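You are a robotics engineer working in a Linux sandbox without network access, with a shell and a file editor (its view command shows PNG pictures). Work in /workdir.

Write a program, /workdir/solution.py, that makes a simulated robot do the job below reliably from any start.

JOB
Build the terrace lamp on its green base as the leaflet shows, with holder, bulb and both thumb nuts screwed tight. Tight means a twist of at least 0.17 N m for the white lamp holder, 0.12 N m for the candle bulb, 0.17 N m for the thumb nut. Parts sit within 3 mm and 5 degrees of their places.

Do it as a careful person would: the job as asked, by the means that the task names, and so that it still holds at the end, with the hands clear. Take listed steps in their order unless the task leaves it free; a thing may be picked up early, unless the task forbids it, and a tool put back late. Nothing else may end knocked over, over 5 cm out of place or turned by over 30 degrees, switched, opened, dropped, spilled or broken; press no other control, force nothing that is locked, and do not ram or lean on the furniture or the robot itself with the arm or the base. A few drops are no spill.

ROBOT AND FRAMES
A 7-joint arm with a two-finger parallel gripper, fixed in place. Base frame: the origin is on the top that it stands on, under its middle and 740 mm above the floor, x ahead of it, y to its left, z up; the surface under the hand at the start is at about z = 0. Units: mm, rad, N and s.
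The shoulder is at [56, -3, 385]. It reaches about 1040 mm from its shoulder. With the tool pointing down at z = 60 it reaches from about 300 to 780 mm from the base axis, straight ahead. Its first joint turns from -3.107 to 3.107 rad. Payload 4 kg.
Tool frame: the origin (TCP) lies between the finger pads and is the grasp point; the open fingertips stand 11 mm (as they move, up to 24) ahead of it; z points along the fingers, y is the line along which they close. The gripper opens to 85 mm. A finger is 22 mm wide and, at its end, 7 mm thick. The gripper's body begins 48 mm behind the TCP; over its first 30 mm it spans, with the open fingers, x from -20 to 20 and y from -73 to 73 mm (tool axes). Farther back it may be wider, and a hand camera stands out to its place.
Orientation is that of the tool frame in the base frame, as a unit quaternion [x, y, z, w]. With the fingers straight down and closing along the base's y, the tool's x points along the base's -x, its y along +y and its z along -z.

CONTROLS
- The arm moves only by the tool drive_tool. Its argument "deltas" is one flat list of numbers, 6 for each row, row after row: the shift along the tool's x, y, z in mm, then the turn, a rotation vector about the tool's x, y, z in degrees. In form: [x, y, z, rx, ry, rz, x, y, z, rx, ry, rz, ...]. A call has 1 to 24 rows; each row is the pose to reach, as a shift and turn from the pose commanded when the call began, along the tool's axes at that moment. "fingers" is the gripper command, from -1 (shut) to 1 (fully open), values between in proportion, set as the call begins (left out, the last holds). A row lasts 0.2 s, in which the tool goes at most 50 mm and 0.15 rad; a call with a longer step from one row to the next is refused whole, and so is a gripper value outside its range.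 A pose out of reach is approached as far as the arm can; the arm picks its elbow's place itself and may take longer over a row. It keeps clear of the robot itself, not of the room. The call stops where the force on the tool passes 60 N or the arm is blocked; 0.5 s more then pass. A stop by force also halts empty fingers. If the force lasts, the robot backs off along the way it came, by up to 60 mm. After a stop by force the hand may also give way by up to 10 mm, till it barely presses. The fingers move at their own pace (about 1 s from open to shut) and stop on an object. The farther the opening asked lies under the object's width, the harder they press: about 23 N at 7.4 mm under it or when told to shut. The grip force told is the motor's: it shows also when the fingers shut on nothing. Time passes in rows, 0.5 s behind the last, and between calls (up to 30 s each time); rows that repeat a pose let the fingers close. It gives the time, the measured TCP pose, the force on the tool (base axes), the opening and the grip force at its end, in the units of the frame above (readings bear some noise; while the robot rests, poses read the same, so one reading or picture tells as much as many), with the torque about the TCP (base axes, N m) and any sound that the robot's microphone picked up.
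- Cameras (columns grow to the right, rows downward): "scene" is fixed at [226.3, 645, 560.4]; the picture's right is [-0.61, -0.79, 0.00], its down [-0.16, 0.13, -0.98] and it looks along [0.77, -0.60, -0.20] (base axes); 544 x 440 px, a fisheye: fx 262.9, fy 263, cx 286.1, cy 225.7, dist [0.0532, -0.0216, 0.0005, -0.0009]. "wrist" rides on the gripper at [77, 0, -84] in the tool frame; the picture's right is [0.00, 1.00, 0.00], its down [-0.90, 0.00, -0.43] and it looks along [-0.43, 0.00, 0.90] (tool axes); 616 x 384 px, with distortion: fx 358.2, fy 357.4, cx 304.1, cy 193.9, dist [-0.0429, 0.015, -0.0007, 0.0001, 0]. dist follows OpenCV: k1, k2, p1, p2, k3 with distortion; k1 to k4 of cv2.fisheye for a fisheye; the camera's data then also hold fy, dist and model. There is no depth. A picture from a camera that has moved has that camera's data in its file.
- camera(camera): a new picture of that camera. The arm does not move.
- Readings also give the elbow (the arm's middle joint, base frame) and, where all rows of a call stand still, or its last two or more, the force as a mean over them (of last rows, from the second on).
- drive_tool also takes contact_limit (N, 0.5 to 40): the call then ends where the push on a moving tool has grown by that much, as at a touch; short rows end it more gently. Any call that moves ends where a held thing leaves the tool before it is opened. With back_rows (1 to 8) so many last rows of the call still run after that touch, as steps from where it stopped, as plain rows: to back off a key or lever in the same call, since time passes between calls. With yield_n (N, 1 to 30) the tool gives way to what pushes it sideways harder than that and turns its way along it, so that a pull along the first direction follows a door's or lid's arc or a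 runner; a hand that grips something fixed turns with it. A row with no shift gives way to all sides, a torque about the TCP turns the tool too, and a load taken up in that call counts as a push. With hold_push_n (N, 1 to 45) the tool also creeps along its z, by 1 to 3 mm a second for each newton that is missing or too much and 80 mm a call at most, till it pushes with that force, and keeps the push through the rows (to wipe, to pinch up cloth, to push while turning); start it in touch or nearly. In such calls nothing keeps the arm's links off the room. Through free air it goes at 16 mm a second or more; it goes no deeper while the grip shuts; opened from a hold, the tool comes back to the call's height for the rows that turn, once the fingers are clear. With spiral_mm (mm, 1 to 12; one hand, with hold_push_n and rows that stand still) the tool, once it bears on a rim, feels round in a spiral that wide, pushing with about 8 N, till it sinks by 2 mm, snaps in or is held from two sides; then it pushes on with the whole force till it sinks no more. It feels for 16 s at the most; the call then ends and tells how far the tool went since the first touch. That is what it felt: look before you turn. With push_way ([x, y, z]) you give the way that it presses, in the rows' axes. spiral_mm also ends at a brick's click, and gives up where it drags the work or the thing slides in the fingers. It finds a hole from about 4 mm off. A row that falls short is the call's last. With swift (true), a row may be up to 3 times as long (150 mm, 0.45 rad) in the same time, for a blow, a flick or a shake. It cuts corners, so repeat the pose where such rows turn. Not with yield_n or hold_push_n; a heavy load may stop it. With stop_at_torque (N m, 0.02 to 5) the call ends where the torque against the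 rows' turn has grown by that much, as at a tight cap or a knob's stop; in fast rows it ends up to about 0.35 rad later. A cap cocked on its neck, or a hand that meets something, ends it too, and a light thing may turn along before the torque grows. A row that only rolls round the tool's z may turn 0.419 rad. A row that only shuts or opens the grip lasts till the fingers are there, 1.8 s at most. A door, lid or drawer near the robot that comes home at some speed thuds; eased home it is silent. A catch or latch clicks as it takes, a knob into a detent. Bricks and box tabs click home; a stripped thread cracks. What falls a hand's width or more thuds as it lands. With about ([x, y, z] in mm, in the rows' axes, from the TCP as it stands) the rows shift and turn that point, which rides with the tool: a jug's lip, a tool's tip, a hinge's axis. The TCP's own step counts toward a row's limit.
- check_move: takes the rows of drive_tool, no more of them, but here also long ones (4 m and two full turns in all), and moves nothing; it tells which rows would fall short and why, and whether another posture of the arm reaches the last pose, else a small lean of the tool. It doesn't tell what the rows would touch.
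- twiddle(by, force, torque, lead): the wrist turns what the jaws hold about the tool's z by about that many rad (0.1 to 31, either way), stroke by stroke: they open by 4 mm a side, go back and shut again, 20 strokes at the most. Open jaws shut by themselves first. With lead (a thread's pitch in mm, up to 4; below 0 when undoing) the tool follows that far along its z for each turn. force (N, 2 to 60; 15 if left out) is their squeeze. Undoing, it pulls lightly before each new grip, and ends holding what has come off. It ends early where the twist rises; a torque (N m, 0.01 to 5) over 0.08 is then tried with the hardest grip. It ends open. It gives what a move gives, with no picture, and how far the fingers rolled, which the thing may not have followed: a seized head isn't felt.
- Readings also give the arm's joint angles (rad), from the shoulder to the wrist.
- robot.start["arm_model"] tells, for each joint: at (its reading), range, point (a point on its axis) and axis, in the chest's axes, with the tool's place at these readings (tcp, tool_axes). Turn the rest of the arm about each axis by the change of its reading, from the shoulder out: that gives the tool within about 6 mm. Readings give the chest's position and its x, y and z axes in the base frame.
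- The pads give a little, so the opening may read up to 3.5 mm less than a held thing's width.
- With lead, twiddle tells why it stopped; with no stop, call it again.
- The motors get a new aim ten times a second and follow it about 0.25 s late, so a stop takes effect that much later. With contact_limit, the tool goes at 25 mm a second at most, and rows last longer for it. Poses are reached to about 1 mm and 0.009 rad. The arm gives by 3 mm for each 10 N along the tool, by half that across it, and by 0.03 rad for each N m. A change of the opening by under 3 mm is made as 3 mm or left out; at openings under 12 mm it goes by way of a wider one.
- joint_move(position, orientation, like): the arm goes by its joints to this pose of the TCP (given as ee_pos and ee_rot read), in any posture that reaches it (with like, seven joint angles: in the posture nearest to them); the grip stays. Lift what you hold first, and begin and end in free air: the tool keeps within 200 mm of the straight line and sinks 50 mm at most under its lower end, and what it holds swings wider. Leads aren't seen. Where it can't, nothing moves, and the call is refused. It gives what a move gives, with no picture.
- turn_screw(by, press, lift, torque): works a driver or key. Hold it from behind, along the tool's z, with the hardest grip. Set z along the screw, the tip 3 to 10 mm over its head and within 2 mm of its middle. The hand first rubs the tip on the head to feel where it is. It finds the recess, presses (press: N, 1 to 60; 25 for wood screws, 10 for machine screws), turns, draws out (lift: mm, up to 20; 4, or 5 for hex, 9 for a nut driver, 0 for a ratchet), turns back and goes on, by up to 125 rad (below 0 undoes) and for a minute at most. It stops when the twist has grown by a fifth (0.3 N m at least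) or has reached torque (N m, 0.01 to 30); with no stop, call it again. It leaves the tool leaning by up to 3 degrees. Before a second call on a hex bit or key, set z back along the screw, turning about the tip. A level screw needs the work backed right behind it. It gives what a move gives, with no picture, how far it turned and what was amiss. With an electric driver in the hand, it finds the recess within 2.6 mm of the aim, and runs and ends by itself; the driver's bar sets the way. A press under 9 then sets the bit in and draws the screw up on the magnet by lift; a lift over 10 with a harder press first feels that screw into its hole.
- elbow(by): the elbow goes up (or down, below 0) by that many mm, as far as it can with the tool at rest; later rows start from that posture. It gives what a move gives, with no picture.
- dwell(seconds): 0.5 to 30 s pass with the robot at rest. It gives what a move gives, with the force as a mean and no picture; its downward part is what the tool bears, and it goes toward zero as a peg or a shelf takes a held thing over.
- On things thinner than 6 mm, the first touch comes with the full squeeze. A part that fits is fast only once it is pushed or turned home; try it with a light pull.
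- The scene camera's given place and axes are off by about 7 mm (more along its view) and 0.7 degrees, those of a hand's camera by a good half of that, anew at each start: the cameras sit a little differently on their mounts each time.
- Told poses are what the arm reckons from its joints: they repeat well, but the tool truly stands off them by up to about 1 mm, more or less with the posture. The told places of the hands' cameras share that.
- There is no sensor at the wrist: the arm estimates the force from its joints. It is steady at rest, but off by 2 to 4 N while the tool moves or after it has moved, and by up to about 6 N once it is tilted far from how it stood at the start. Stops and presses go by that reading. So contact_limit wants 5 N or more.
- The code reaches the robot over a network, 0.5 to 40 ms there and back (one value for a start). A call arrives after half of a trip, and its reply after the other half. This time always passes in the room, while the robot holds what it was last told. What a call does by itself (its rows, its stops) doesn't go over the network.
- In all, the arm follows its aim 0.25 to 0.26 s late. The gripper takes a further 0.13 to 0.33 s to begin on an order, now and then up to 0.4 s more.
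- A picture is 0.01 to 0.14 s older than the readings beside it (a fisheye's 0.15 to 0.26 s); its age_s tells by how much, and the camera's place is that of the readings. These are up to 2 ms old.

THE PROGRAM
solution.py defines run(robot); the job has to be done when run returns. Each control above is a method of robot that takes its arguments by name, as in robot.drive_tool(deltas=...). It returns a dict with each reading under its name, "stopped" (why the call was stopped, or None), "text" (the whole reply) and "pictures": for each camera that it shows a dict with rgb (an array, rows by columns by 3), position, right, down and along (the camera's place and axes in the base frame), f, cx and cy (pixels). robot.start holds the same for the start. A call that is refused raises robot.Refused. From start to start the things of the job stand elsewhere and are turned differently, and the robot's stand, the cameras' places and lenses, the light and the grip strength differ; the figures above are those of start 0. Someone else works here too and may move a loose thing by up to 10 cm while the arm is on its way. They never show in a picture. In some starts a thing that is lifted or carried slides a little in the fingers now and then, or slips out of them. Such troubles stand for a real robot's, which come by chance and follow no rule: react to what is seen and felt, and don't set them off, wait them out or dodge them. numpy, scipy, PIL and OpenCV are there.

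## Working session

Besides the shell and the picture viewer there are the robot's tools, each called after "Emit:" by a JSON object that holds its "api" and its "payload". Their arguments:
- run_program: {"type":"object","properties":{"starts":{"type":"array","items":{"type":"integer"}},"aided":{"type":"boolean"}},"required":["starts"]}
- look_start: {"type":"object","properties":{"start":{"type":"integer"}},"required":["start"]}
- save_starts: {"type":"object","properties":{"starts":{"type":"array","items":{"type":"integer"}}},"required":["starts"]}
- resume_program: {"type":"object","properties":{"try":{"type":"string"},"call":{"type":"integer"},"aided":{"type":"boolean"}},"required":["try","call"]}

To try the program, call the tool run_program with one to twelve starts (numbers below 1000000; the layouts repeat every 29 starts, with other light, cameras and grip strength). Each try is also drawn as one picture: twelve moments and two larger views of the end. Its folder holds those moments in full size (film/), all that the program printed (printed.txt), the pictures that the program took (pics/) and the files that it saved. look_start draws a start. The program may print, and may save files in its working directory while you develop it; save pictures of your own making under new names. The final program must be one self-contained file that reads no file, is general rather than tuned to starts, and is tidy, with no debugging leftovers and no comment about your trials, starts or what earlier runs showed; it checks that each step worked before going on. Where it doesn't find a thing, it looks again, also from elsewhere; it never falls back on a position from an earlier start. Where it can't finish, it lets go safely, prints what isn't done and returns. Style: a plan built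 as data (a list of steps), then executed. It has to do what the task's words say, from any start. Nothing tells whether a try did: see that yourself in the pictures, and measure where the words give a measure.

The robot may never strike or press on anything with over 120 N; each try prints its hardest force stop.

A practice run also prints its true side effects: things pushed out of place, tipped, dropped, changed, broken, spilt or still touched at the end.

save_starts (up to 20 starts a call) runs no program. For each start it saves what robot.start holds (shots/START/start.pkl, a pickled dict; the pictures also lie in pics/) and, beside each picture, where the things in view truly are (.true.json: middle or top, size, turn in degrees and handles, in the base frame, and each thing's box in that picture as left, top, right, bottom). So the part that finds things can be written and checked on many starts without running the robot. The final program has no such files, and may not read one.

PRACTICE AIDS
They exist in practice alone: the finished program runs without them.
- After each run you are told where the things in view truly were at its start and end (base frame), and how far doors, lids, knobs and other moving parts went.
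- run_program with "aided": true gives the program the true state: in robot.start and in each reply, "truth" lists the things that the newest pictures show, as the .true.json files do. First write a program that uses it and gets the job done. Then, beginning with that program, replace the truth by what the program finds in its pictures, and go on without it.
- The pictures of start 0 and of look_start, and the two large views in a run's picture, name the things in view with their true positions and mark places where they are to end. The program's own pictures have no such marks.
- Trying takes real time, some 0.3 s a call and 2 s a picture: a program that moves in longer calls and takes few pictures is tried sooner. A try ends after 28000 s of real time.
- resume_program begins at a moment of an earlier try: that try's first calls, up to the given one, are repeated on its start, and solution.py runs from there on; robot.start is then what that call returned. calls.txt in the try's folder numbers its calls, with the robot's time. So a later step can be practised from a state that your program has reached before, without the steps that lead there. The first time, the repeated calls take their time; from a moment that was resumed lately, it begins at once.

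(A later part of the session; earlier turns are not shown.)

View /workdir/tmp/a.png

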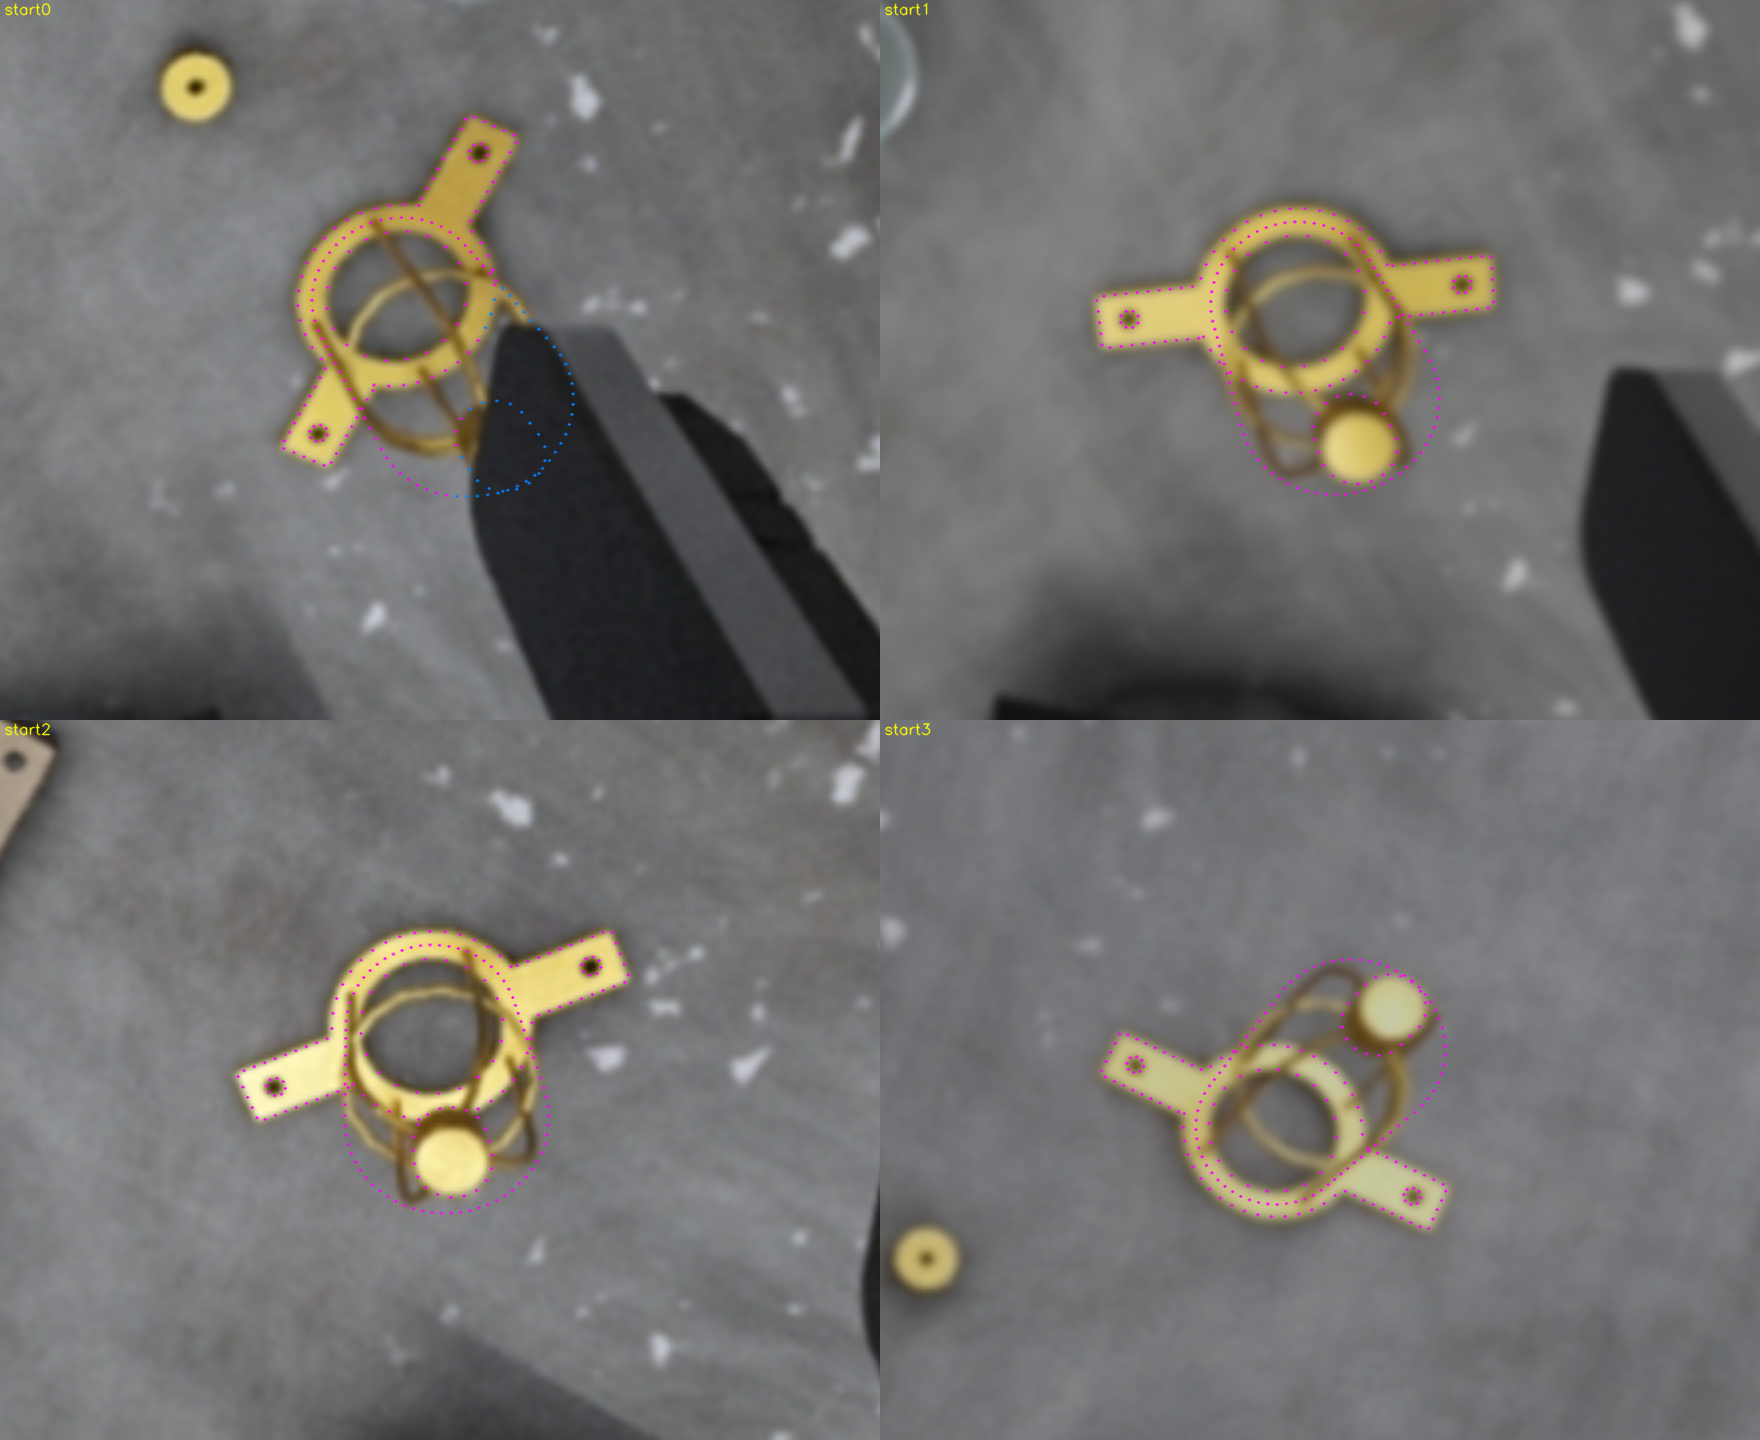

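```bash
cd /workdir; ls; ls tmp tmp/src; wc -l tmp/src/*.py; cat tmp/build.sh; cat tmp/src/a_geom.py tmp/src/b_things.py
```

```text
pics
runs
shots
solution.py
start0
tmp
tmp:
a.png
a1.png
a2.png
all.py
b.png
ba0.py
build.sh
c.png
dev.py
dev_jm.py
dev_survey.py
geo.py
he0.npy
lay.py
lib0.py
lib1.py
m1.py
m2.py
m3.py
m4.py
m5.py
mk.sh
mk033.py
mk033.txt
ov.py
ov_scene_0.png
ov_scene_18.png
ov_scene_27.png
ov_scene_9.png
ov_wrist_0.png
ov_wrist_18.png
ov_wrist_27.png
ov_wrist_9.png
plan.py
rec.py
show.py
src
t1.py
t10.py
t11.py
t2.py
t3.py
t4.py
t5.py
t6.py
t7.py
t8.py
t9.py
why.py
z_dev.py
z_survey.py

tmp/src:
a_geom.py
b_things.py
c_see.py
d_arm.py
e_scene.py
f_plan.py
g_job.py
h_plan.py
  228 tmp/src/a_geom.py
  127 tmp/src/b_things.py
  257 tmp/src/c_see.py
   55 tmp/src/d_arm.py
  102 tmp/src/e_scene.py
  143 tmp/src/f_plan.py
  353 tmp/src/g_job.py
   44 tmp/src/h_plan.py
 1309 total
#!/bin/sh
cd /workdir; cat tmp/src/*.py $@ > solution.py; python -m pyflakes solution.py 2>/dev/null; python -c "import ast;ast.parse(open('solution.py').read())"; wc -l solution.py
"""Builds the terrace lamp on its green base.

Lengths are in mm and angles in rad. A pose is a 4 x 4 matrix in the robot's base frame.
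Every part has its origin in the middle of its foot and its z along its axis.
"""
from dataclasses import dataclass
from functools import cached_property, lru_cache
from itertools import product

import cv2
import numpy as np
from scipy.ndimage import gaussian_filter1d
from scipy.spatial.transform import Rotation

X, Y, Z = 0, 1, 2
rad = np.radians
inv = np.linalg.inv


class Trouble(Exception):
    """Something did not go as it should; the text says what."""


# ---------------------------------------------------------------- geometry

def shift(x=0.0, y=0.0, z=0.0):
    pose = np.eye(4)
    pose[:3, 3] = x, y, z
    return pose


def turn(axis, angle):
    """The turn about X, Y or Z; an array of angles gives an array of poses."""
    pose = np.tile(np.eye(4), np.shape(angle) + (1, 1))
    a, b = (axis + 1) % 3, (axis + 2) % 3
    pose[..., a, a] = pose[..., b, b] = np.cos(angle)
    pose[..., b, a] = np.sin(angle)
    pose[..., a, b] = -np.sin(angle)
    return pose


def from_vector(vector):
    """The pose of a shift followed by a rotation vector."""
    pose = shift(*vector[:3])
    pose[:3, :3] = Rotation.from_rotvec(vector[3:]).as_matrix()
    return pose


def to_vector(pose):
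    return np.r_[pose[:3, 3], Rotation.from_matrix(pose[:3, :3]).as_rotvec()]


def apply(pose, points):
    return points @ np.swapaxes(pose[..., :3, :3], -1, -2) + pose[..., None, :3, 3]


def moved_to(pose, position):
    pose = pose.copy()
    pose[..., :3, 3] = position
    return pose


def wrap(angle):
    return (angle + np.pi) % (2 * np.pi) - np.pi


def bearing(vector):
    return np.arctan2(vector[..., Y], vector[..., X])


def apart(a, b):
    return float(np.linalg.norm(a[:3, 3] - b[:3, 3]))


def slant(pose):
    """The angle between a pose's z and the vertical."""
    return float(np.arccos(np.clip(pose[Z, Z], -1, 1)))


def pointing(heading, lean):
    """A hand that points down, its camera toward `heading`, its fingers swung that way by `lean`."""
    return turn(Z, heading) @ turn(Y, -lean) @ turn(X, np.pi)


def box_points(xs, ys, zs, spacing=1e9):
    """A grid of points through a box; its corners alone if no spacing is given."""
    axes = [np.linspace(a, b, int(np.ceil(abs(b - a) / spacing)) + 1) for a, b in (xs, ys, zs)]
    return np.array(list(product(*axes)))


def lathe(*profile, x=0.0, y=0.0, count=48):
    """Points on circles about an upright axis, from (height, radius) pairs."""
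    angle = np.linspace(0, 2 * np.pi, count, endpoint=False)
    return np.concatenate([np.c_[x + r * np.cos(angle), y + r * np.sin(angle), np.full(count, h)]
                           for h, r in profile])


@dataclass(frozen=True)
class Solid:
    """An upright prism for keeping clear of: a rectangle of half sides `half`, grown by `radius`."""
    low: float
    high: float
    radius: float = 0.0
    half: tuple = (0.0, 0.0)
    centre: tuple = (0.0, 0.0)
    lean: float = 0.0       # tips it toward y

    def distance(self, points):
        if self.lean:
            points = apply(turn(X, self.lean), points)
        dx = np.abs(points[..., X] - self.centre[X]) - self.half[X]
        dy = np.abs(points[..., Y] - self.centre[Y]) - self.half[Y]
        side = np.hypot(np.maximum(dx, 0), np.maximum(dy, 0)) + np.minimum(np.maximum(dx, dy), 0) - self.radius
        end = np.maximum(self.low - points[..., Z], points[..., Z] - self.high)
        return np.hypot(np.maximum(side, 0), np.maximum(end, 0)) + np.minimum(np.maximum(side, end), 0)

    def points(self):
        """Points on the surface."""
        heights = np.linspace(self.low, self.high, int((self.high - self.low) / 25) + 2)
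        ring = lathe(*[(h, self.radius + 1e-6) for h in heights], count=12)
        ring[:, :2] += np.sign(ring[:, :2]) * self.half + self.centre
        return apply(turn(X, -self.lean), ring)


# ---------------------------------------------------------------- the robot's shape

UPPER_ARM, FOREARM, WRIST_TO_TCP = 420.8, 314.3, 309.5
ELBOW_BEND = (0.30, 2.47)       # the range of joint 4 that leaves room for small moves
CAMERA = shift(77, 0, -85) @ turn(Y, rad(-25.4)) @ turn(Z, np.pi / 2)
FULL_OPENING = 85.0


def fingertip(opening):
    """How far the fingertips stand ahead of the TCP; they swing on 57 mm links."""
    return np.sqrt(57.15 ** 2 - (opening / 2 - 5) ** 2) - 32.7


def finger_boxes(opening):
    """The boxes that make up both fingers, each with the room to leave round it."""
    y, z = opening / 2, fingertip(opening)
    finger = [((-11, 11), (y, y + 7), (z - 37, z), 2.0),
              ((-9, 9), (y + 7, y + 14.5), (z - 37, z - 8), 2.0),
              ((-19, 19), (y + 3, y + 22), (z - 50, z - 37), 4.0),
              ((-12, 12), (y + 20, y + 32), (-50, z - 45), 4.0)]
    return [(xs, (side * ys[0], side * ys[1]), zs, room) for side in (1, -1) for xs, ys, zs, room in finger]


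@lru_cache
def hand_points(opening):
    """Points all over the hand in the tool frame, and the room to leave round each."""
    body = [((-20, 20), (-70, 70), (-90, -50), 6.0),
            ((-58, -33), (-20, 20), (-122, -85), 8.0),
            ((65, 100), (-15, 15), (-120, -83), 8.0),
            ((37, 80), (-45, 45), (-165, -145), 10.0)]
    groups = [(box_points(*box[:3], spacing=11), box[3]) for box in finger_boxes(opening)]
    groups += [(box_points(*box[:3], spacing=20), box[3]) for box in body]
    groups.append((np.outer(np.arange(-120, -WRIST_TO_TCP - 20, -32), (0, 0, 1)), 56.0))
    return (np.concatenate([points for points, _ in groups]),
            np.concatenate([np.full(len(points), room) for points, room in groups]))


def flipped(joints):
    """The other posture of the wrist that gives the same pose."""
    return joints * (1, 1, 1, 1, 1, -1, 1) + (0, 0, 0, 0, np.pi, 0, np.pi)


def twist(joints):
    """How far the wrist is wound up."""
    return joints[..., 4] ** 2 + 0.5 * joints[..., 6] ** 2


class Kinematics:
    """The arm as a planar chain with a spherical wrist."""

    def __init__(self, start):
        model = start['arm_model']
        points = np.array(model['point']) @ np.array(start['chest axes']) + start['chest position']
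        self.shoulder = np.r_[points[0, :2], points[1, Z]]
        self.limits = np.array(model['range'])

    def forward(self, joints):
        """The poses of the tool and the places of the wrist and the elbow."""
        q = np.moveaxis(np.asarray(joints), -1, 0)
        elbow = shift(*self.shoulder) @ turn(Z, q[0]) @ turn(Y, q[1]) @ shift(z=UPPER_ARM)
        wrist = elbow @ turn(Z, -q[2]) @ turn(Y, q[3]) @ shift(z=FOREARM)
        tool = wrist @ turn(Z, -q[4]) @ turn(Y, q[5]) @ shift(z=WRIST_TO_TCP) @ turn(Z, np.pi - q[6])
        return tool, wrist[..., :3, 3], elbow[..., :3, 3]

    def wrist_of(self, tool):
        """The wrist's place, seen from the shoulder."""
        return tool[..., :3, 3] - WRIST_TO_TCP * tool[..., :3, Z] - self.shoulder

    def inverse(self, tool):
        """The joint angles with the elbow up, and whether they are well inside their ranges."""
        wrist = self.wrist_of(tool)
        out, up = np.hypot(wrist[..., X], wrist[..., Y]), wrist[..., Z]
        cosine = (out ** 2 + up ** 2 - UPPER_ARM ** 2 - FOREARM ** 2) / (2 * UPPER_ARM * FOREARM)
        q1, q4 = bearing(wrist), np.arccos(np.clip(cosine, -1, 1))
        q2 = np.arctan2(out, up) - np.arctan2(FOREARM * np.sin(q4), UPPER_ARM + FOREARM * np.cos(q4))
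        rest = turn(Y, -q2 - q4) @ turn(Z, -q1) @ tool
        q5, q6 = -bearing(rest[..., :3, Z]), np.arccos(np.clip(rest[..., Z, Z], -1, 1))
        q7 = np.pi - bearing((turn(Y, -q6) @ turn(Z, q5) @ rest)[..., :3, X])
        joints = wrap(np.stack([q1, q2, np.zeros_like(q1), q4, q5, q6, q7], -1))
        other = wrap(flipped(joints))
        joints = np.where((twist(other) < twist(joints))[..., None], other, joints)
        return joints, self.inside(joints) & (q4 > ELBOW_BEND[0]) & (q4 < ELBOW_BEND[1]) & (out > 150)

    def inside(self, joints):
        return ((joints > self.limits[:, 0] + 0.05) & (joints < self.limits[:, 1] - 0.05)).all(-1)

    def follow(self, paths):
        """The joint angles along paths of the tool, without flips of the wrist, and which paths can be gone."""
        joints, reached = self.inverse(paths)
        postures = np.moveaxis(joints, -2, 0)
        for before, now in zip(postures, postures[1:]):
            nearer = np.where(np.cos(now - before)[..., 4:5] < 0, flipped(now), now)
            now[...] = before + wrap(nearer - before)
        return joints, (reached & self.inside(joints)).all(-1)

    def raised(self, tool, height):
        """The pose lifted by `height`, and moved in or out if the arm could not reach it."""
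        tool = tool.copy()
        tool[..., Z, 3] += height
        wrist = self.wrist_of(tool)
        out = np.hypot(wrist[..., X], wrist[..., Y])
        near, far = (np.sqrt(np.maximum(reach ** 2 - wrist[..., Z] ** 2, 170 ** 2)) for reach in (280, 725))
        tool[..., :2, 3] += (np.clip(out, near, far) / out - 1)[..., None] * wrist[..., :2]
        return tool


# ---------------------------------------------------------------- what the things look like

# Weights of red, green and blue by which a material exceeds its surroundings by 1 or more,
# in a picture whose table is (1, 1, 1).
WHITE = np.array([1.0, 1.0, 1.0])
BRASS = np.array([2.0, 1.2, -2.2])
CREAM = np.array([1.6, 1.4, -0.8])
RED = np.array([3.0, -3.0, 0.0])
GREEN = np.array([-2.5, 0.5, 0.0])
GLASS = np.array([-5.0, 4.0, 4.0])
WOOD = np.array([4.0, 0.5, -3.0])
BLUE = np.array([-0.5, 0.0, 2.5])


@dataclass(frozen=True, eq=False)
class Patch:
    """A convex piece of a thing whose outline shows. It covers the patches listed before it."""
    points: np.ndarray
    colour: np.ndarray
    samples: int
    hole: bool = False      # it covers nothing
    merges: bool = False    # no border shows between it and the patch before


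def disc(height, radius, colour, samples, x=0.0, y=0.0, **flags):
    return Patch(lathe((height, radius), x=x, y=y), colour, samples, **flags)


def plate(height, half_x, half_y, colour, samples):
    return Patch(box_points((-half_x, half_x), (-half_y, half_y), (height, height)), colour, samples)


@dataclass(frozen=True, eq=False)
class Kind:
    """A kind of thing: how it looks, what room it takes and how it lies on the table."""
    name: str
    patches: list
    solids: list
    blob: tuple = None                  # its colour, radius and middle height, seen from afar
    period: float = 0.0                 # the turn about its axis after which it is the same; 0 if round
    rests: tuple = (np.eye(4),)

    @cached_property
    def clouds(self):
        return [solid.points() for solid in self.solids]

    @cached_property
    def hull(self):
        return np.concatenate(self.clouds)


STUDS = (-66.0, 66.0)
LYING_BULB = shift(z=18) @ turn(Y, rad(101.5)) @ shift(z=-42)

STAND = Kind(
    'stand', [],
    [Solid(0, 105, half=(110, 180), centre=(10, 35)), Solid(0, 2000, 30, centre=(-65, 175)),
     Solid(790, 1000, 115, centre=(-65, 175))])

WALL = Kind('wall', [], [Solid(0, 2000, half=(2000, 100), centre=(0, 100))])

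BASE = Kind(
    'green base',
    [plate(12, 100, 65, WOOD, 28),
     *[disc(12.5, 4, -WOOD, 4, x, y, hole=True) for x in (-89, 89) for y in (-54, 54)],
     Patch(lathe((12, 47), (17, 47), (36, 41)), GREEN, 20),
     *[Patch(lathe((12, 11), (46, 11), x=x), GREEN, 6) for x in STUDS],
     *[Patch(lathe((46, 3), (59, 3), (60, 2.2), x=x), BRASS, 4) for x in STUDS],
     Patch(lathe((38, 4.2), (43.7, 4.2)), BRASS, 4)],
    [Solid(0, 13, half=(100, 65)), Solid(0, 36, 47), Solid(0, 48, 22.5), Solid(0, 36, half=(11, 62)),
     Solid(0, 36, 8, half=(66, 0)), *[Solid(0, 46, 11, centre=(x, 0)) for x in STUDS],
     *[Solid(0, 60, 3, centre=(x, 0)) for x in STUDS]],
    (GREEN + (0, 2, 0), 45, 36), np.pi)

LEAFLET = Kind(
    'leaflet',
    [Patch(np.array([(x, y, z) for x in (-210, 210) for y, z in ((0, 1), (152, 263))]), WHITE, 60)],
    [Solid(0, 305, half=(211, 20), centre=(0, 19), lean=rad(30)), Solid(0, 120, half=(211, 60), centre=(0, 135))])

BLOCK = Kind(
    'wooden block',
    [plate(24, 28, 28, WOOD, 24), disc(24, 7.5, -WOOD, 6, hole=True)],
    [Solid(0, 24, half=(28, 28))], (WOOD, 30, 24), np.pi / 2)

BATTEN = Kind(
    'batten',
    [plate(12, 45, 8, WOOD, 24), *[disc(12.5, 4, -WOOD, 4, x, hole=True) for x in (-39, 39)]],
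    [Solid(0, 12, half=(46, 8))], (WOOD, 30, 12), np.pi)

HOLDER = Kind(
    'white lamp holder',
    [Patch(lathe((0, 15), (31, 15)), WHITE, 6), disc(31, 15, WHITE, 20), disc(31, 8.2, -BLUE, 12, hole=True)],
    [Solid(0, 31, 15)], (WHITE, 15, 31))

BULB = Kind(
    'candle bulb',
    [Patch(lathe((20.5, 8.5), (36.5, 15.7), (47, 17.5), (57, 16.8), (69, 13), (79.5, 7.5), (84, 2.5)), CREAM, 32)],
    [Solid(0, 25, 8), Solid(25, 70, 17.5), Solid(70, 84, 11)], (CREAM, 22, 18), 0.0,
    (LYING_BULB, turn(Z, np.pi) @ LYING_BULB))

GASKET = Kind(
    'red gasket',
    [Patch(lathe((0, 29), (5, 29)), RED, 24), disc(2.5, 23.5, -RED, 20, hole=True)],
    [Solid(0, 5, 29)], (RED, 40, 15), 0.0, (shift(z=12), np.eye(4)))

LAMP_GLASS = Kind(
    'lamp glass',
    [disc(5, 30, GLASS, 24),
     Patch(lathe((5, 27), *[(88 + 23 * np.sin(a), 27 * np.cos(a)) for a in rad(np.arange(0, 91, 15))]),
           GLASS, 32, merges=True)],
    [Solid(0, 5, 30), Solid(0, 100, 27), Solid(100, 111, 22)], (GLASS, 32, 65))

GUARD = Kind(
    'brass guard',
    [plate(4, 78, 11, BRASS, 40), disc(4, 39, BRASS, 20, merges=True),
     *[disc(4, 3.7, -BRASS, 4, x, hole=True) for x in STUDS],
     disc(4, 27.8, -BRASS, 10, hole=True),
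     Patch(lathe((113, 12), (127, 12)), BRASS, 10)],
    [Solid(0, 4, half=(78, 11)), Solid(0, 4, 39), Solid(0, 100, 35), Solid(100, 113, 27), Solid(113, 127, 12)],
    (BRASS, 50, 20), np.pi)

NUT = Kind(
    'thumb nut',
    [Patch(lathe((0, 12.5), (14, 12.5)), BRASS, 8), disc(14, 12.5, BRASS, 18), disc(14, 3, -BRASS, 8, hole=True)],
    [Solid(0, 14, 12.5)], (BRASS, 13, 14))
```

```bash
cd /workdir; cat tmp/src/c_see.py tmp/src/d_arm.py tmp/src/e_scene.py
```

```text
# ---------------------------------------------------------------- seeing

class Camera:
    """The hand's camera: its lens, its colour balance and its place on the hand."""

    def __init__(self, picture, tool):
        self.focal = np.array([picture['f'], picture.get('fy', picture['f'])])
        self.centre = np.array([picture['cx'], picture['cy']])
        self.distortion = np.array(picture.get('dist', np.zeros(5)), float)
        self.told_mount = inv(tool) @ self.told_pose(picture)
        self.mount = self.told_mount
        self.tints = []

    @staticmethod
    def told_pose(picture):
        axes = np.column_stack([picture['right'], picture['down'], picture['along']])
        return from_vector(np.r_[picture['position'], Rotation.from_matrix(axes).as_rotvec()])

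    def pixels(self, points):
        """Where points given in the camera's frame show in a straightened picture."""
        return points[..., :2] / np.maximum(points[..., Z:], 15) * self.focal + self.centre

    def develop(self, picture):
        """The picture without distortion, scaled so that the table is about (1, 1, 1)."""
        matrix = np.diag(np.r_[self.focal, 1])
        matrix[:2, 2] = self.centre
        rgb = cv2.undistort(np.asarray(picture['rgb'], np.float32), matrix, self.distortion)
        middle = np.median(rgb[:len(rgb) * 2 // 3].reshape(-1, 3), axis=0)
        self.tints = [*self.tints, middle / middle.mean()][:7]
        table = np.median(self.tints, axis=0) * middle.mean()
        return cv2.GaussianBlur(rgb / table.astype(np.float32), (0, 0), 0.6)


class View:
    """A picture, with the hand's pose and opening when it was taken."""

    def __init__(self, camera, picture, opening):
        self.camera, self.opening = camera, opening
        self.rgb = camera.develop(picture)
        self.tool = camera.told_pose(picture) @ inv(camera.told_mount)

    @property
    def pose(self):
        return self.tool @ self.camera.mount

    def pixels(self, points):
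        return self.camera.pixels(apply(inv(self.pose), points))

    def point_at(self, pixel, height):
        """The point at that height which shows at the pixel."""
        ray = self.pose[:3, :3] @ np.r_[(pixel - self.camera.centre) / self.camera.focal, 1]
        return self.pose[:3, 3] + ray * (height - self.pose[Z, 3]) / ray[Z]

    def open_to_view(self, hiding=(), fingers=True):
        """A mask of the picture without the fingers and without the given clouds of points."""
        mask = np.zeros(self.rgb.shape[:2], np.uint8)
        boxes = [apply(self.tool, box_points(*box[:3])) for box in finger_boxes(self.opening)]
        for points in [*hiding, *(boxes if fingers else ())]:
            cv2.fillConvexPoly(mask, cv2.convexHull(self.pixels(points).round().astype(np.int32)), 1)
        return 1 - cv2.dilate(mask, np.ones((5, 5)))


def sample(image, pixels):
    """The image's values at an array of pixels; 0 outside it."""
    grid = pixels.reshape(len(pixels), -1, 2).astype(np.float32)
    values = cv2.remap(image, grid, None, cv2.INTER_LINEAR)
    return values.reshape(pixels.shape[:-1] + image.shape[2:])


def difference(step, total):
    """How much two colours differ, from their difference and their sum; hue counts more than brightness."""
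    grey = step.mean(-1)
    return np.sqrt(4 * grey ** 2 + 16 * ((step - grey[..., None]) ** 2).sum(-1)) / (0.4 * total.mean(-1) + 0.2)


class Border:
    """The polygon that a patch makes in a picture, with samples spread along it."""

    def __init__(self, patch, project, density):
        corners = project(patch.points)
        order = cv2.convexHull(corners.astype(np.float32), returnPoints=False)[:, 0]
        order = np.r_[order, order[0]]
        sides = np.diff(corners[order], axis=0)
        lengths = np.linalg.norm(sides, axis=1) + 1e-9
        self.outward = sides[:, ::-1] * (1, -1) / lengths[:, None]
        self.offsets = (self.outward * corners[order[:-1]]).sum(1)
        run, count = np.r_[0, np.cumsum(lengths)], patch.samples * density
        at = (np.arange(count) + 0.5) * run[-1] / count
        self.points = np.stack([np.interp(at, run, values) for values in patch.points[order].T], -1)
        self.pixels = project(self.points)
        self.normals = self.outward[np.searchsorted(run, at) - 1]

    def holds(self, pixels):
        return (pixels @ self.outward.T - self.offsets).max(1) < -0.5


@dataclass
class Outline:
    """Samples along a thing's borders: points on it, outward normals in the picture, colours."""
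    points: np.ndarray
    normals: np.ndarray
    colours: np.ndarray


@dataclass
class Sight:
    """Patches to be matched in the part of a view that `mask` leaves open."""
    view: View
    patches: list
    mask: np.ndarray
    any_colour: bool = False    # for a thing in the hand's shadow, or before an unknown ground

    def outline(self, pose, density=1):
        """The outline that the patches have at `pose`, which is in the camera's frame."""
        borders = [Border(patch, lambda points: self.view.camera.pixels(apply(pose, points)), density)
                   for patch in self.patches]
        pieces = []
        for i, (patch, border) in enumerate(zip(self.patches, borders)):
            covers = [borders[i - 1]] if patch.merges else []
            covers += [borders[j] for j in range(i + 1, len(borders)) if not self.patches[j].hole]
            shown = np.ones(len(border.points), bool)
            for cover in covers:
                shown &= ~cover.holds(border.pixels)
            pieces.append((border.points[shown], border.normals[shown], np.tile(patch.colour, (shown.sum(), 1))))
        return Outline(*map(np.concatenate, zip(*pieces)))

    def contrast(self, pose, shifts, grain):
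        """For each shift of `pose`: how well the outline shows, and how much of it is in view."""
        to_camera = inv(self.view.pose)
        outline = self.outline(to_camera @ pose)
        points = apply(to_camera @ pose, outline.points) + (shifts @ to_camera[:3, :3].T)[:, None]
        pixels = self.view.camera.pixels(points)
        across = outline.normals * max(grain * self.view.camera.focal[0] / np.median(points[..., Z]), 1.5)
        inside, outside = sample(self.view.rgb, pixels - across), sample(self.view.rgb, pixels + across)
        step = difference(inside - outside, inside + outside) if self.any_colour else ((inside - outside) * outline.colours).sum(-1)
        seen = sample(self.mask, pixels - across) & sample(self.mask, pixels + across)
        return (np.tanh(step * 1.5) * seen).mean(1), seen.mean(1)

    def share(self, pose):
        """How much of the outline at `pose` is in view."""
        return self.contrast(pose, np.zeros((1, 3)), 2.5)[1][0]

    def edges(self, pose, reach):
        """The outline at `pose`, the pixels of the edges found near it, and their weights."""
        outline = self.outline(pose, density=4)
        pixels = self.view.camera.pixels(apply(pose, outline.points))
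        offsets = np.arange(-reach - 2, reach + 2.1, 0.5)
        lines = pixels[:, None] + outline.normals[:, None] * offsets[:, None]
        profile = sample(self.view.rgb, lines)
        fall = -2 * gaussian_filter1d(profile, 1.2, axis=1, order=1, mode='nearest')
        if self.any_colour:
            fall = difference(fall, 2 * gaussian_filter1d(profile, 10, axis=1, mode='nearest'))
        else:
            fall = (fall * outline.colours[:, None]).sum(-1)
        peaks = (fall >= np.roll(fall, 1, 1)) & (fall > np.roll(fall, -1, 1)) & (np.abs(offsets) <= reach)
        merit = np.where(peaks & (sample(self.mask, lines) > 0), fall / (1 + (offsets / reach) ** 2), 0)
        rows, best = np.arange(len(fall)), merit.argmax(1).clip(1, len(offsets) - 2)
        before, top, after = (fall[rows, best + i] for i in (-1, 0, 1))
        offset = offsets[best] + 0.25 * np.clip((after - before) / np.maximum(2 * top - before - after, 1e-6), -1, 1)
        weights = np.clip(merit.max(1) * 5 - 0.2, 0, 1)
        return outline, pixels + outline.normals * offset[:, None], weights


def middle_of(patches, pose):
    return apply(pose, np.concatenate([patch.points for patch in patches])).mean(0)


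def score(sights, pose, shifts=np.zeros((1, 3)), grain=2.5):
    """Near 1 where the whole outline shows as it should, near 0 where nothing of it does."""
    shown, seen = np.sum([sight.contrast(pose, shifts, grain) for sight in sights], axis=0)
    return shown / (0.7 * seen + 0.3 * np.maximum(seen, 1))


def search(sights, guess, radius, turns=(0.0,), grain=2.5, axes=np.eye(4)):
    """The best pose got by turning `guess` about the axes' z and sliding it across that, and its score."""
    steps = np.arange(-int(radius / grain), int(radius / grain) + 1) * grain
    shifts = np.array([(x, y) for x in steps for y in steps if np.hypot(x, y) <= radius]) @ axes[:3, :2].T
    pivot, found = moved_to(axes, middle_of(sights[0].patches, guess)), []
    for angle in turns:
        pose = pivot @ turn(Z, angle) @ inv(pivot) @ guess
        scores = score(sights, pose, shifts, grain)
        found.append((shift(*shifts[scores.argmax()]) @ pose, scores.max()))
    return max(found, key=lambda item: item[1])


def align(sights, placing, spread, reaches):
    """The numbers, of prior deviations `spread`, for which the sights' outlines lie on edges.

    `placing` turns the numbers into a pose in the camera's frame for each sight."""
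    spread = np.asarray(spread, float)
    numbers = np.zeros(len(spread))

    def misses(values):
        return np.concatenate([((sight.view.camera.pixels(apply(pose, outline.points)) - found)
                                * outline.normals).sum(1)
                               for sight, pose, (outline, found, _) in zip(sights, placing(values * spread), marks)])

    for reach in reaches:
        marks = [sight.edges(pose, reach) for sight, pose in zip(sights, placing(numbers * spread))]
        weights = np.concatenate([mark[2] for mark in marks])
        miss = misses(numbers)
        slopes = np.stack([(misses(numbers + step) - miss) / 1e-3 for step in np.eye(len(spread)) * 1e-3], 1)
        change = np.zeros(len(spread))
        for tolerance in np.geomspace(reach, reach / 5, 6):
            trust = 0.25 * weights / (1 + ((miss + slopes @ change) / tolerance) ** 2) ** 2
            change = -np.linalg.solve(slopes.T * trust @ slopes + np.eye(len(spread)), slopes.T * trust @ miss + numbers)
        numbers += change
    return numbers * spread


def fit(sights, guess, spread, reaches=(5, 3, 2, 2), axes=np.eye(4)):
    """The pose near `guess` that fits the edges; `spread` is along and about the given axes."""
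    def pose_for(numbers):
        return pivot @ from_vector(numbers) @ inv(pivot) @ guess

    pivot = moved_to(axes, middle_of(sights[0].patches, guess))
    cameras = [inv(sight.view.pose) for sight in sights]
    return pose_for(align(sights, lambda numbers: [camera @ pose_for(numbers) for camera in cameras], spread, reaches))


def blobs(sight, kind, count):
    """The places in a view that most look like a thing of that kind from afar."""
    colour, radius, height = kind.blob
    view = sight.view
    size = 0.6 * radius * view.camera.focal[0] / (view.pose[Z, 3] - height)
    level, mask = (view.rgb @ colour).astype(np.float32), sight.mask.astype(np.float32)
    near, far = (cv2.GaussianBlur(level * mask, (0, 0), s) / (cv2.GaussianBlur(mask, (0, 0), s) + 1e-3)
                 for s in (size, 2 * size))
    response = (near - far) * mask
    rows, columns = np.nonzero((response >= cv2.dilate(response, np.ones((9, 9)))) & (response > 0.01))
    return [view.point_at(np.array([columns[i], rows[i]]), height)
            for i in np.argsort(-response[rows, columns])[:count]]


def finger_patches(opening, rounding=5.0, dz=-0.3, dy=0.0, pad=2.0, back=7.0, length=37.5):
    """The dark pads and the light sides of the plates behind them, in the tool frame."""
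    y, z = opening / 2 + dy, fingertip(opening) + dz
    corner = [(11 - rounding + rounding * np.cos(a), z - rounding + rounding * np.sin(a)) for a in rad([0, 22, 45, 68, 90])]
    face = [(side * x, height) for x, height in [(11, z - length), *corner] for side in (1, -1)]
    return [patch for side in (1, -1) for patch in (
        Patch(box_points((11, 11), (side * (y + pad), side * (y + back)), (z - length, z - rounding)), WHITE, 10),
        Patch(np.array([(x, side * (y + depth), height) for x, height in face for depth in (0, pad)]), -WHITE, 12))]


def calibrate(camera, base_sights, finger_sights, base):
    """Puts the camera's place on the hand right, by the base and the fingers; gives the base's pose."""
    def placing(numbers):
        to_camera = inv(camera.mount @ from_vector(numbers[:6]))
        return ([to_camera @ inv(sight.view.tool) @ base @ from_vector(numbers[6:]) for sight in base_sights]
                + [to_camera] * len(finger_sights))

    spread = [4, 4, 5, 0.012, 0.012, 0.012, 8, 8, 0.3, 0.001, 0.001, 0.02]
    numbers = align(base_sights + finger_sights, placing, spread, (24, 14, 8, 5, 3, 2, 2))
    camera.mount = camera.mount @ from_vector(numbers[:6])
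    return base @ from_vector(numbers[6:])


# ---------------------------------------------------------------- the arm

class Arm:
    """The robot's controls, in terms of poses."""

    def __init__(self, robot):
        self.robot, self.kinematics = robot, Kinematics(robot.start)
        self.note(robot.start)
        self.camera = Camera(robot.start['pictures']['wrist'], self.pose)

    def note(self, reply):
        """Takes in a reply's readings; gives why the call was stopped, or None."""
        self.pose = from_vector(np.r_[reply['ee_pos'], Rotation.from_quat(reply['ee_rot']).as_rotvec()])
        self.joints, self.opening = np.array(reply['joint angles']), reply['width']
        return reply.get('stopped')

    def look(self):
        self.note(self.robot.dwell(seconds=0.5))
        view = View(self.camera, self.robot.camera(camera='wrist')['pictures']['wrist'], self.opening)
        self.pose = view.tool
        return view

    def rows(self, way, count, **options):
        """Shifts and turns the tool by the vector `way`, in equal rows."""
        rows = np.outer(np.arange(1, count + 1) / count, np.r_[way[:3], np.degrees(way[3:])])
        return self.note(self.robot.drive_tool(deltas=rows.ravel().tolist(), **options))

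    def grip(self, opening):
        self.rows(np.zeros(6), 1, fingers=min(2 * opening / FULL_OPENING - 1, 1.0))

    def drive(self, goal, step=25.0, **options):
        """Goes in a straight line, by about `step` a row."""
        way = to_vector(inv(self.pose) @ goal)
        count = max(np.linalg.norm(way[:3]) / step, np.linalg.norm(way[3:]) / 0.08)
        return self.rows(way, min(int(count) + 1, 24), **options)

    def swing(self, joints):
        """Goes by the joints."""
        goal = self.kinematics.forward(joints)[0]
        try:
            return self.note(self.robot.joint_move(
                position=goal[:3, 3].tolist(), orientation=Rotation.from_matrix(goal[:3, :3]).as_quat().tolist(),
                like=joints.tolist()))
        except self.robot.Refused as refusal:
            return str(refusal)

    def revolve(self, pivot, angle):
        """Turns the hand about the vertical through the point `pivot`."""
        return self.rows(np.r_[0, 0, 0, angle * self.pose[Z, :3]], int(abs(angle) / rad(16)) + 1,
                         about=apply(inv(self.pose), pivot)[0].tolist(), swift=True)

    def twiddle(self, angle, pitch, torque):
        return self.note(self.robot.twiddle(by=angle, lead=pitch, torque=torque))


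# ---------------------------------------------------------------- what is where

MATCH = 0.62        # the score from which an outline counts as seen
AMPLE = 12.0        # spare room beyond which more does not matter


@dataclass(eq=False)
class Thing:
    kind: Kind
    pose: np.ndarray
    loose: bool = False     # it lies on the table, where someone may move it
    lost: bool = False      # it is no longer where it was

    @property
    def middle(self):
        return middle_of(self.kind.patches, self.pose)

    @property
    def clouds(self):
        return [apply(self.pose, cloud) for cloud in self.kind.clouds]


def yaw_span(kind, pose):
    """The range of turns about the vertical to search, for a thing that rests like this."""
    return np.pi if slant(pose) > 1 else kind.period


def settle(sights, kind, guess, reaches=(4, 3, 2, 2)):
    """Fits a thing that keeps its height and its slant."""
    return fit(sights, guess, [3, 3, 0.01, 1e-4, 1e-4, 0.08 if yaw_span(kind, guess) else 1e-4], reaches)


class Scene:
    """The things known so far."""

    def __init__(self):
        self.things = [Thing(STAND, np.eye(4))]

    def add(self, kind, pose, loose=False):
        self.things.append(Thing(kind, pose, loose))
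        return self.things[-1]

    def shown(self):
        return [thing for thing in self.things if thing.kind.patches and not thing.lost]

    def sight(self, view, thing, any_colour=False):
        """A thing in a view, without what stands in front of it."""
        eye, foot = view.pose[:3, 3], apply(thing.pose, thing.kind.hull)[:, Z].min()
        depth = np.linalg.norm(thing.middle - eye)
        fronts = [cloud for other in self.shown() if other is not thing for cloud in other.clouds
                  if cloud[:, Z].max() > foot + 3 and np.linalg.norm(cloud.mean(0) - eye) < depth
                  and apply(inv(view.pose), cloud)[:, Z].max() > 15]
        return Sight(view, thing.kind.patches, view.open_to_view(fronts), any_colour)

    def find(self, kind, views, near, radius):
        """The pose of a thing of that kind which is not yet known, or None."""
        known = [cloud for thing in self.shown() for cloud in thing.clouds]
        sights = [Sight(view, kind.patches, view.open_to_view(known)) for view in views]
        size = kind.blob[1]
        grain, found = max(size / 9, 2.5), [(MATCH, None)]
        for sight in sights:
            places = [place for place in blobs(sight, kind, 4) if np.linalg.norm((place - near)[:2]) < radius]
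            for place, rest in product(places, kind.rests):
                turns = np.arange(0, yaw_span(kind, rest) + 1e-3, rad(7.5))
                pose, value = search([sight], shift(*place[:2]) @ rest, 0.8 * size, turns, grain)
                if value > 0.3:
                    pose = settle(sights, kind, pose)
                    found.append((score(sights, pose)[0], pose))
        return max(found, key=lambda item: item[0])[1]

    def refresh(self, view):
        """Follows the loose things that the view shows; gives the set of those that it saw."""
        seen = set()
        for thing in [thing for thing in self.things if thing.loose]:
            sight = self.sight(view, thing)
            if not thing.lost and sight.share(thing.pose) > 0.55:
                pose = settle([sight], thing.kind, search([sight], thing.pose, 6, grain=2)[0])
                thing.lost = score([sight], pose)[0] < 0.5
                if not thing.lost:
                    thing.pose = pose
                    seen.add(thing)
        for thing in [thing for thing in self.things if thing.lost]:
            pose = self.find(thing.kind, [view], thing.middle, 150)
            if pose is not None:
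                thing.pose, thing.lost = pose, False
                seen.add(thing)
        return seen

    def spare(self, points, rooms, without=()):
        """For each cloud of points and each thing: how much more room there is than is asked."""
        rooms, spares = np.broadcast_to(rooms, points.shape[:-1]), []
        for thing in self.things:
            if thing not in without:
                local = apply(inv(thing.pose), points)
                margin = rooms[..., None] + AMPLE
                near = ((local > thing.kind.hull.min(0) - margin) & (local < thing.kind.hull.max(0) + margin)).all(-1)
                spare = np.full(rooms.shape, AMPLE)
                spare[near] = np.min([solid.distance(local[near]) for solid in thing.kind.solids], 0) - rooms[near]
                spares.append(spare.min(-1, initial=AMPLE))
        return np.stack(spares, -1)
```

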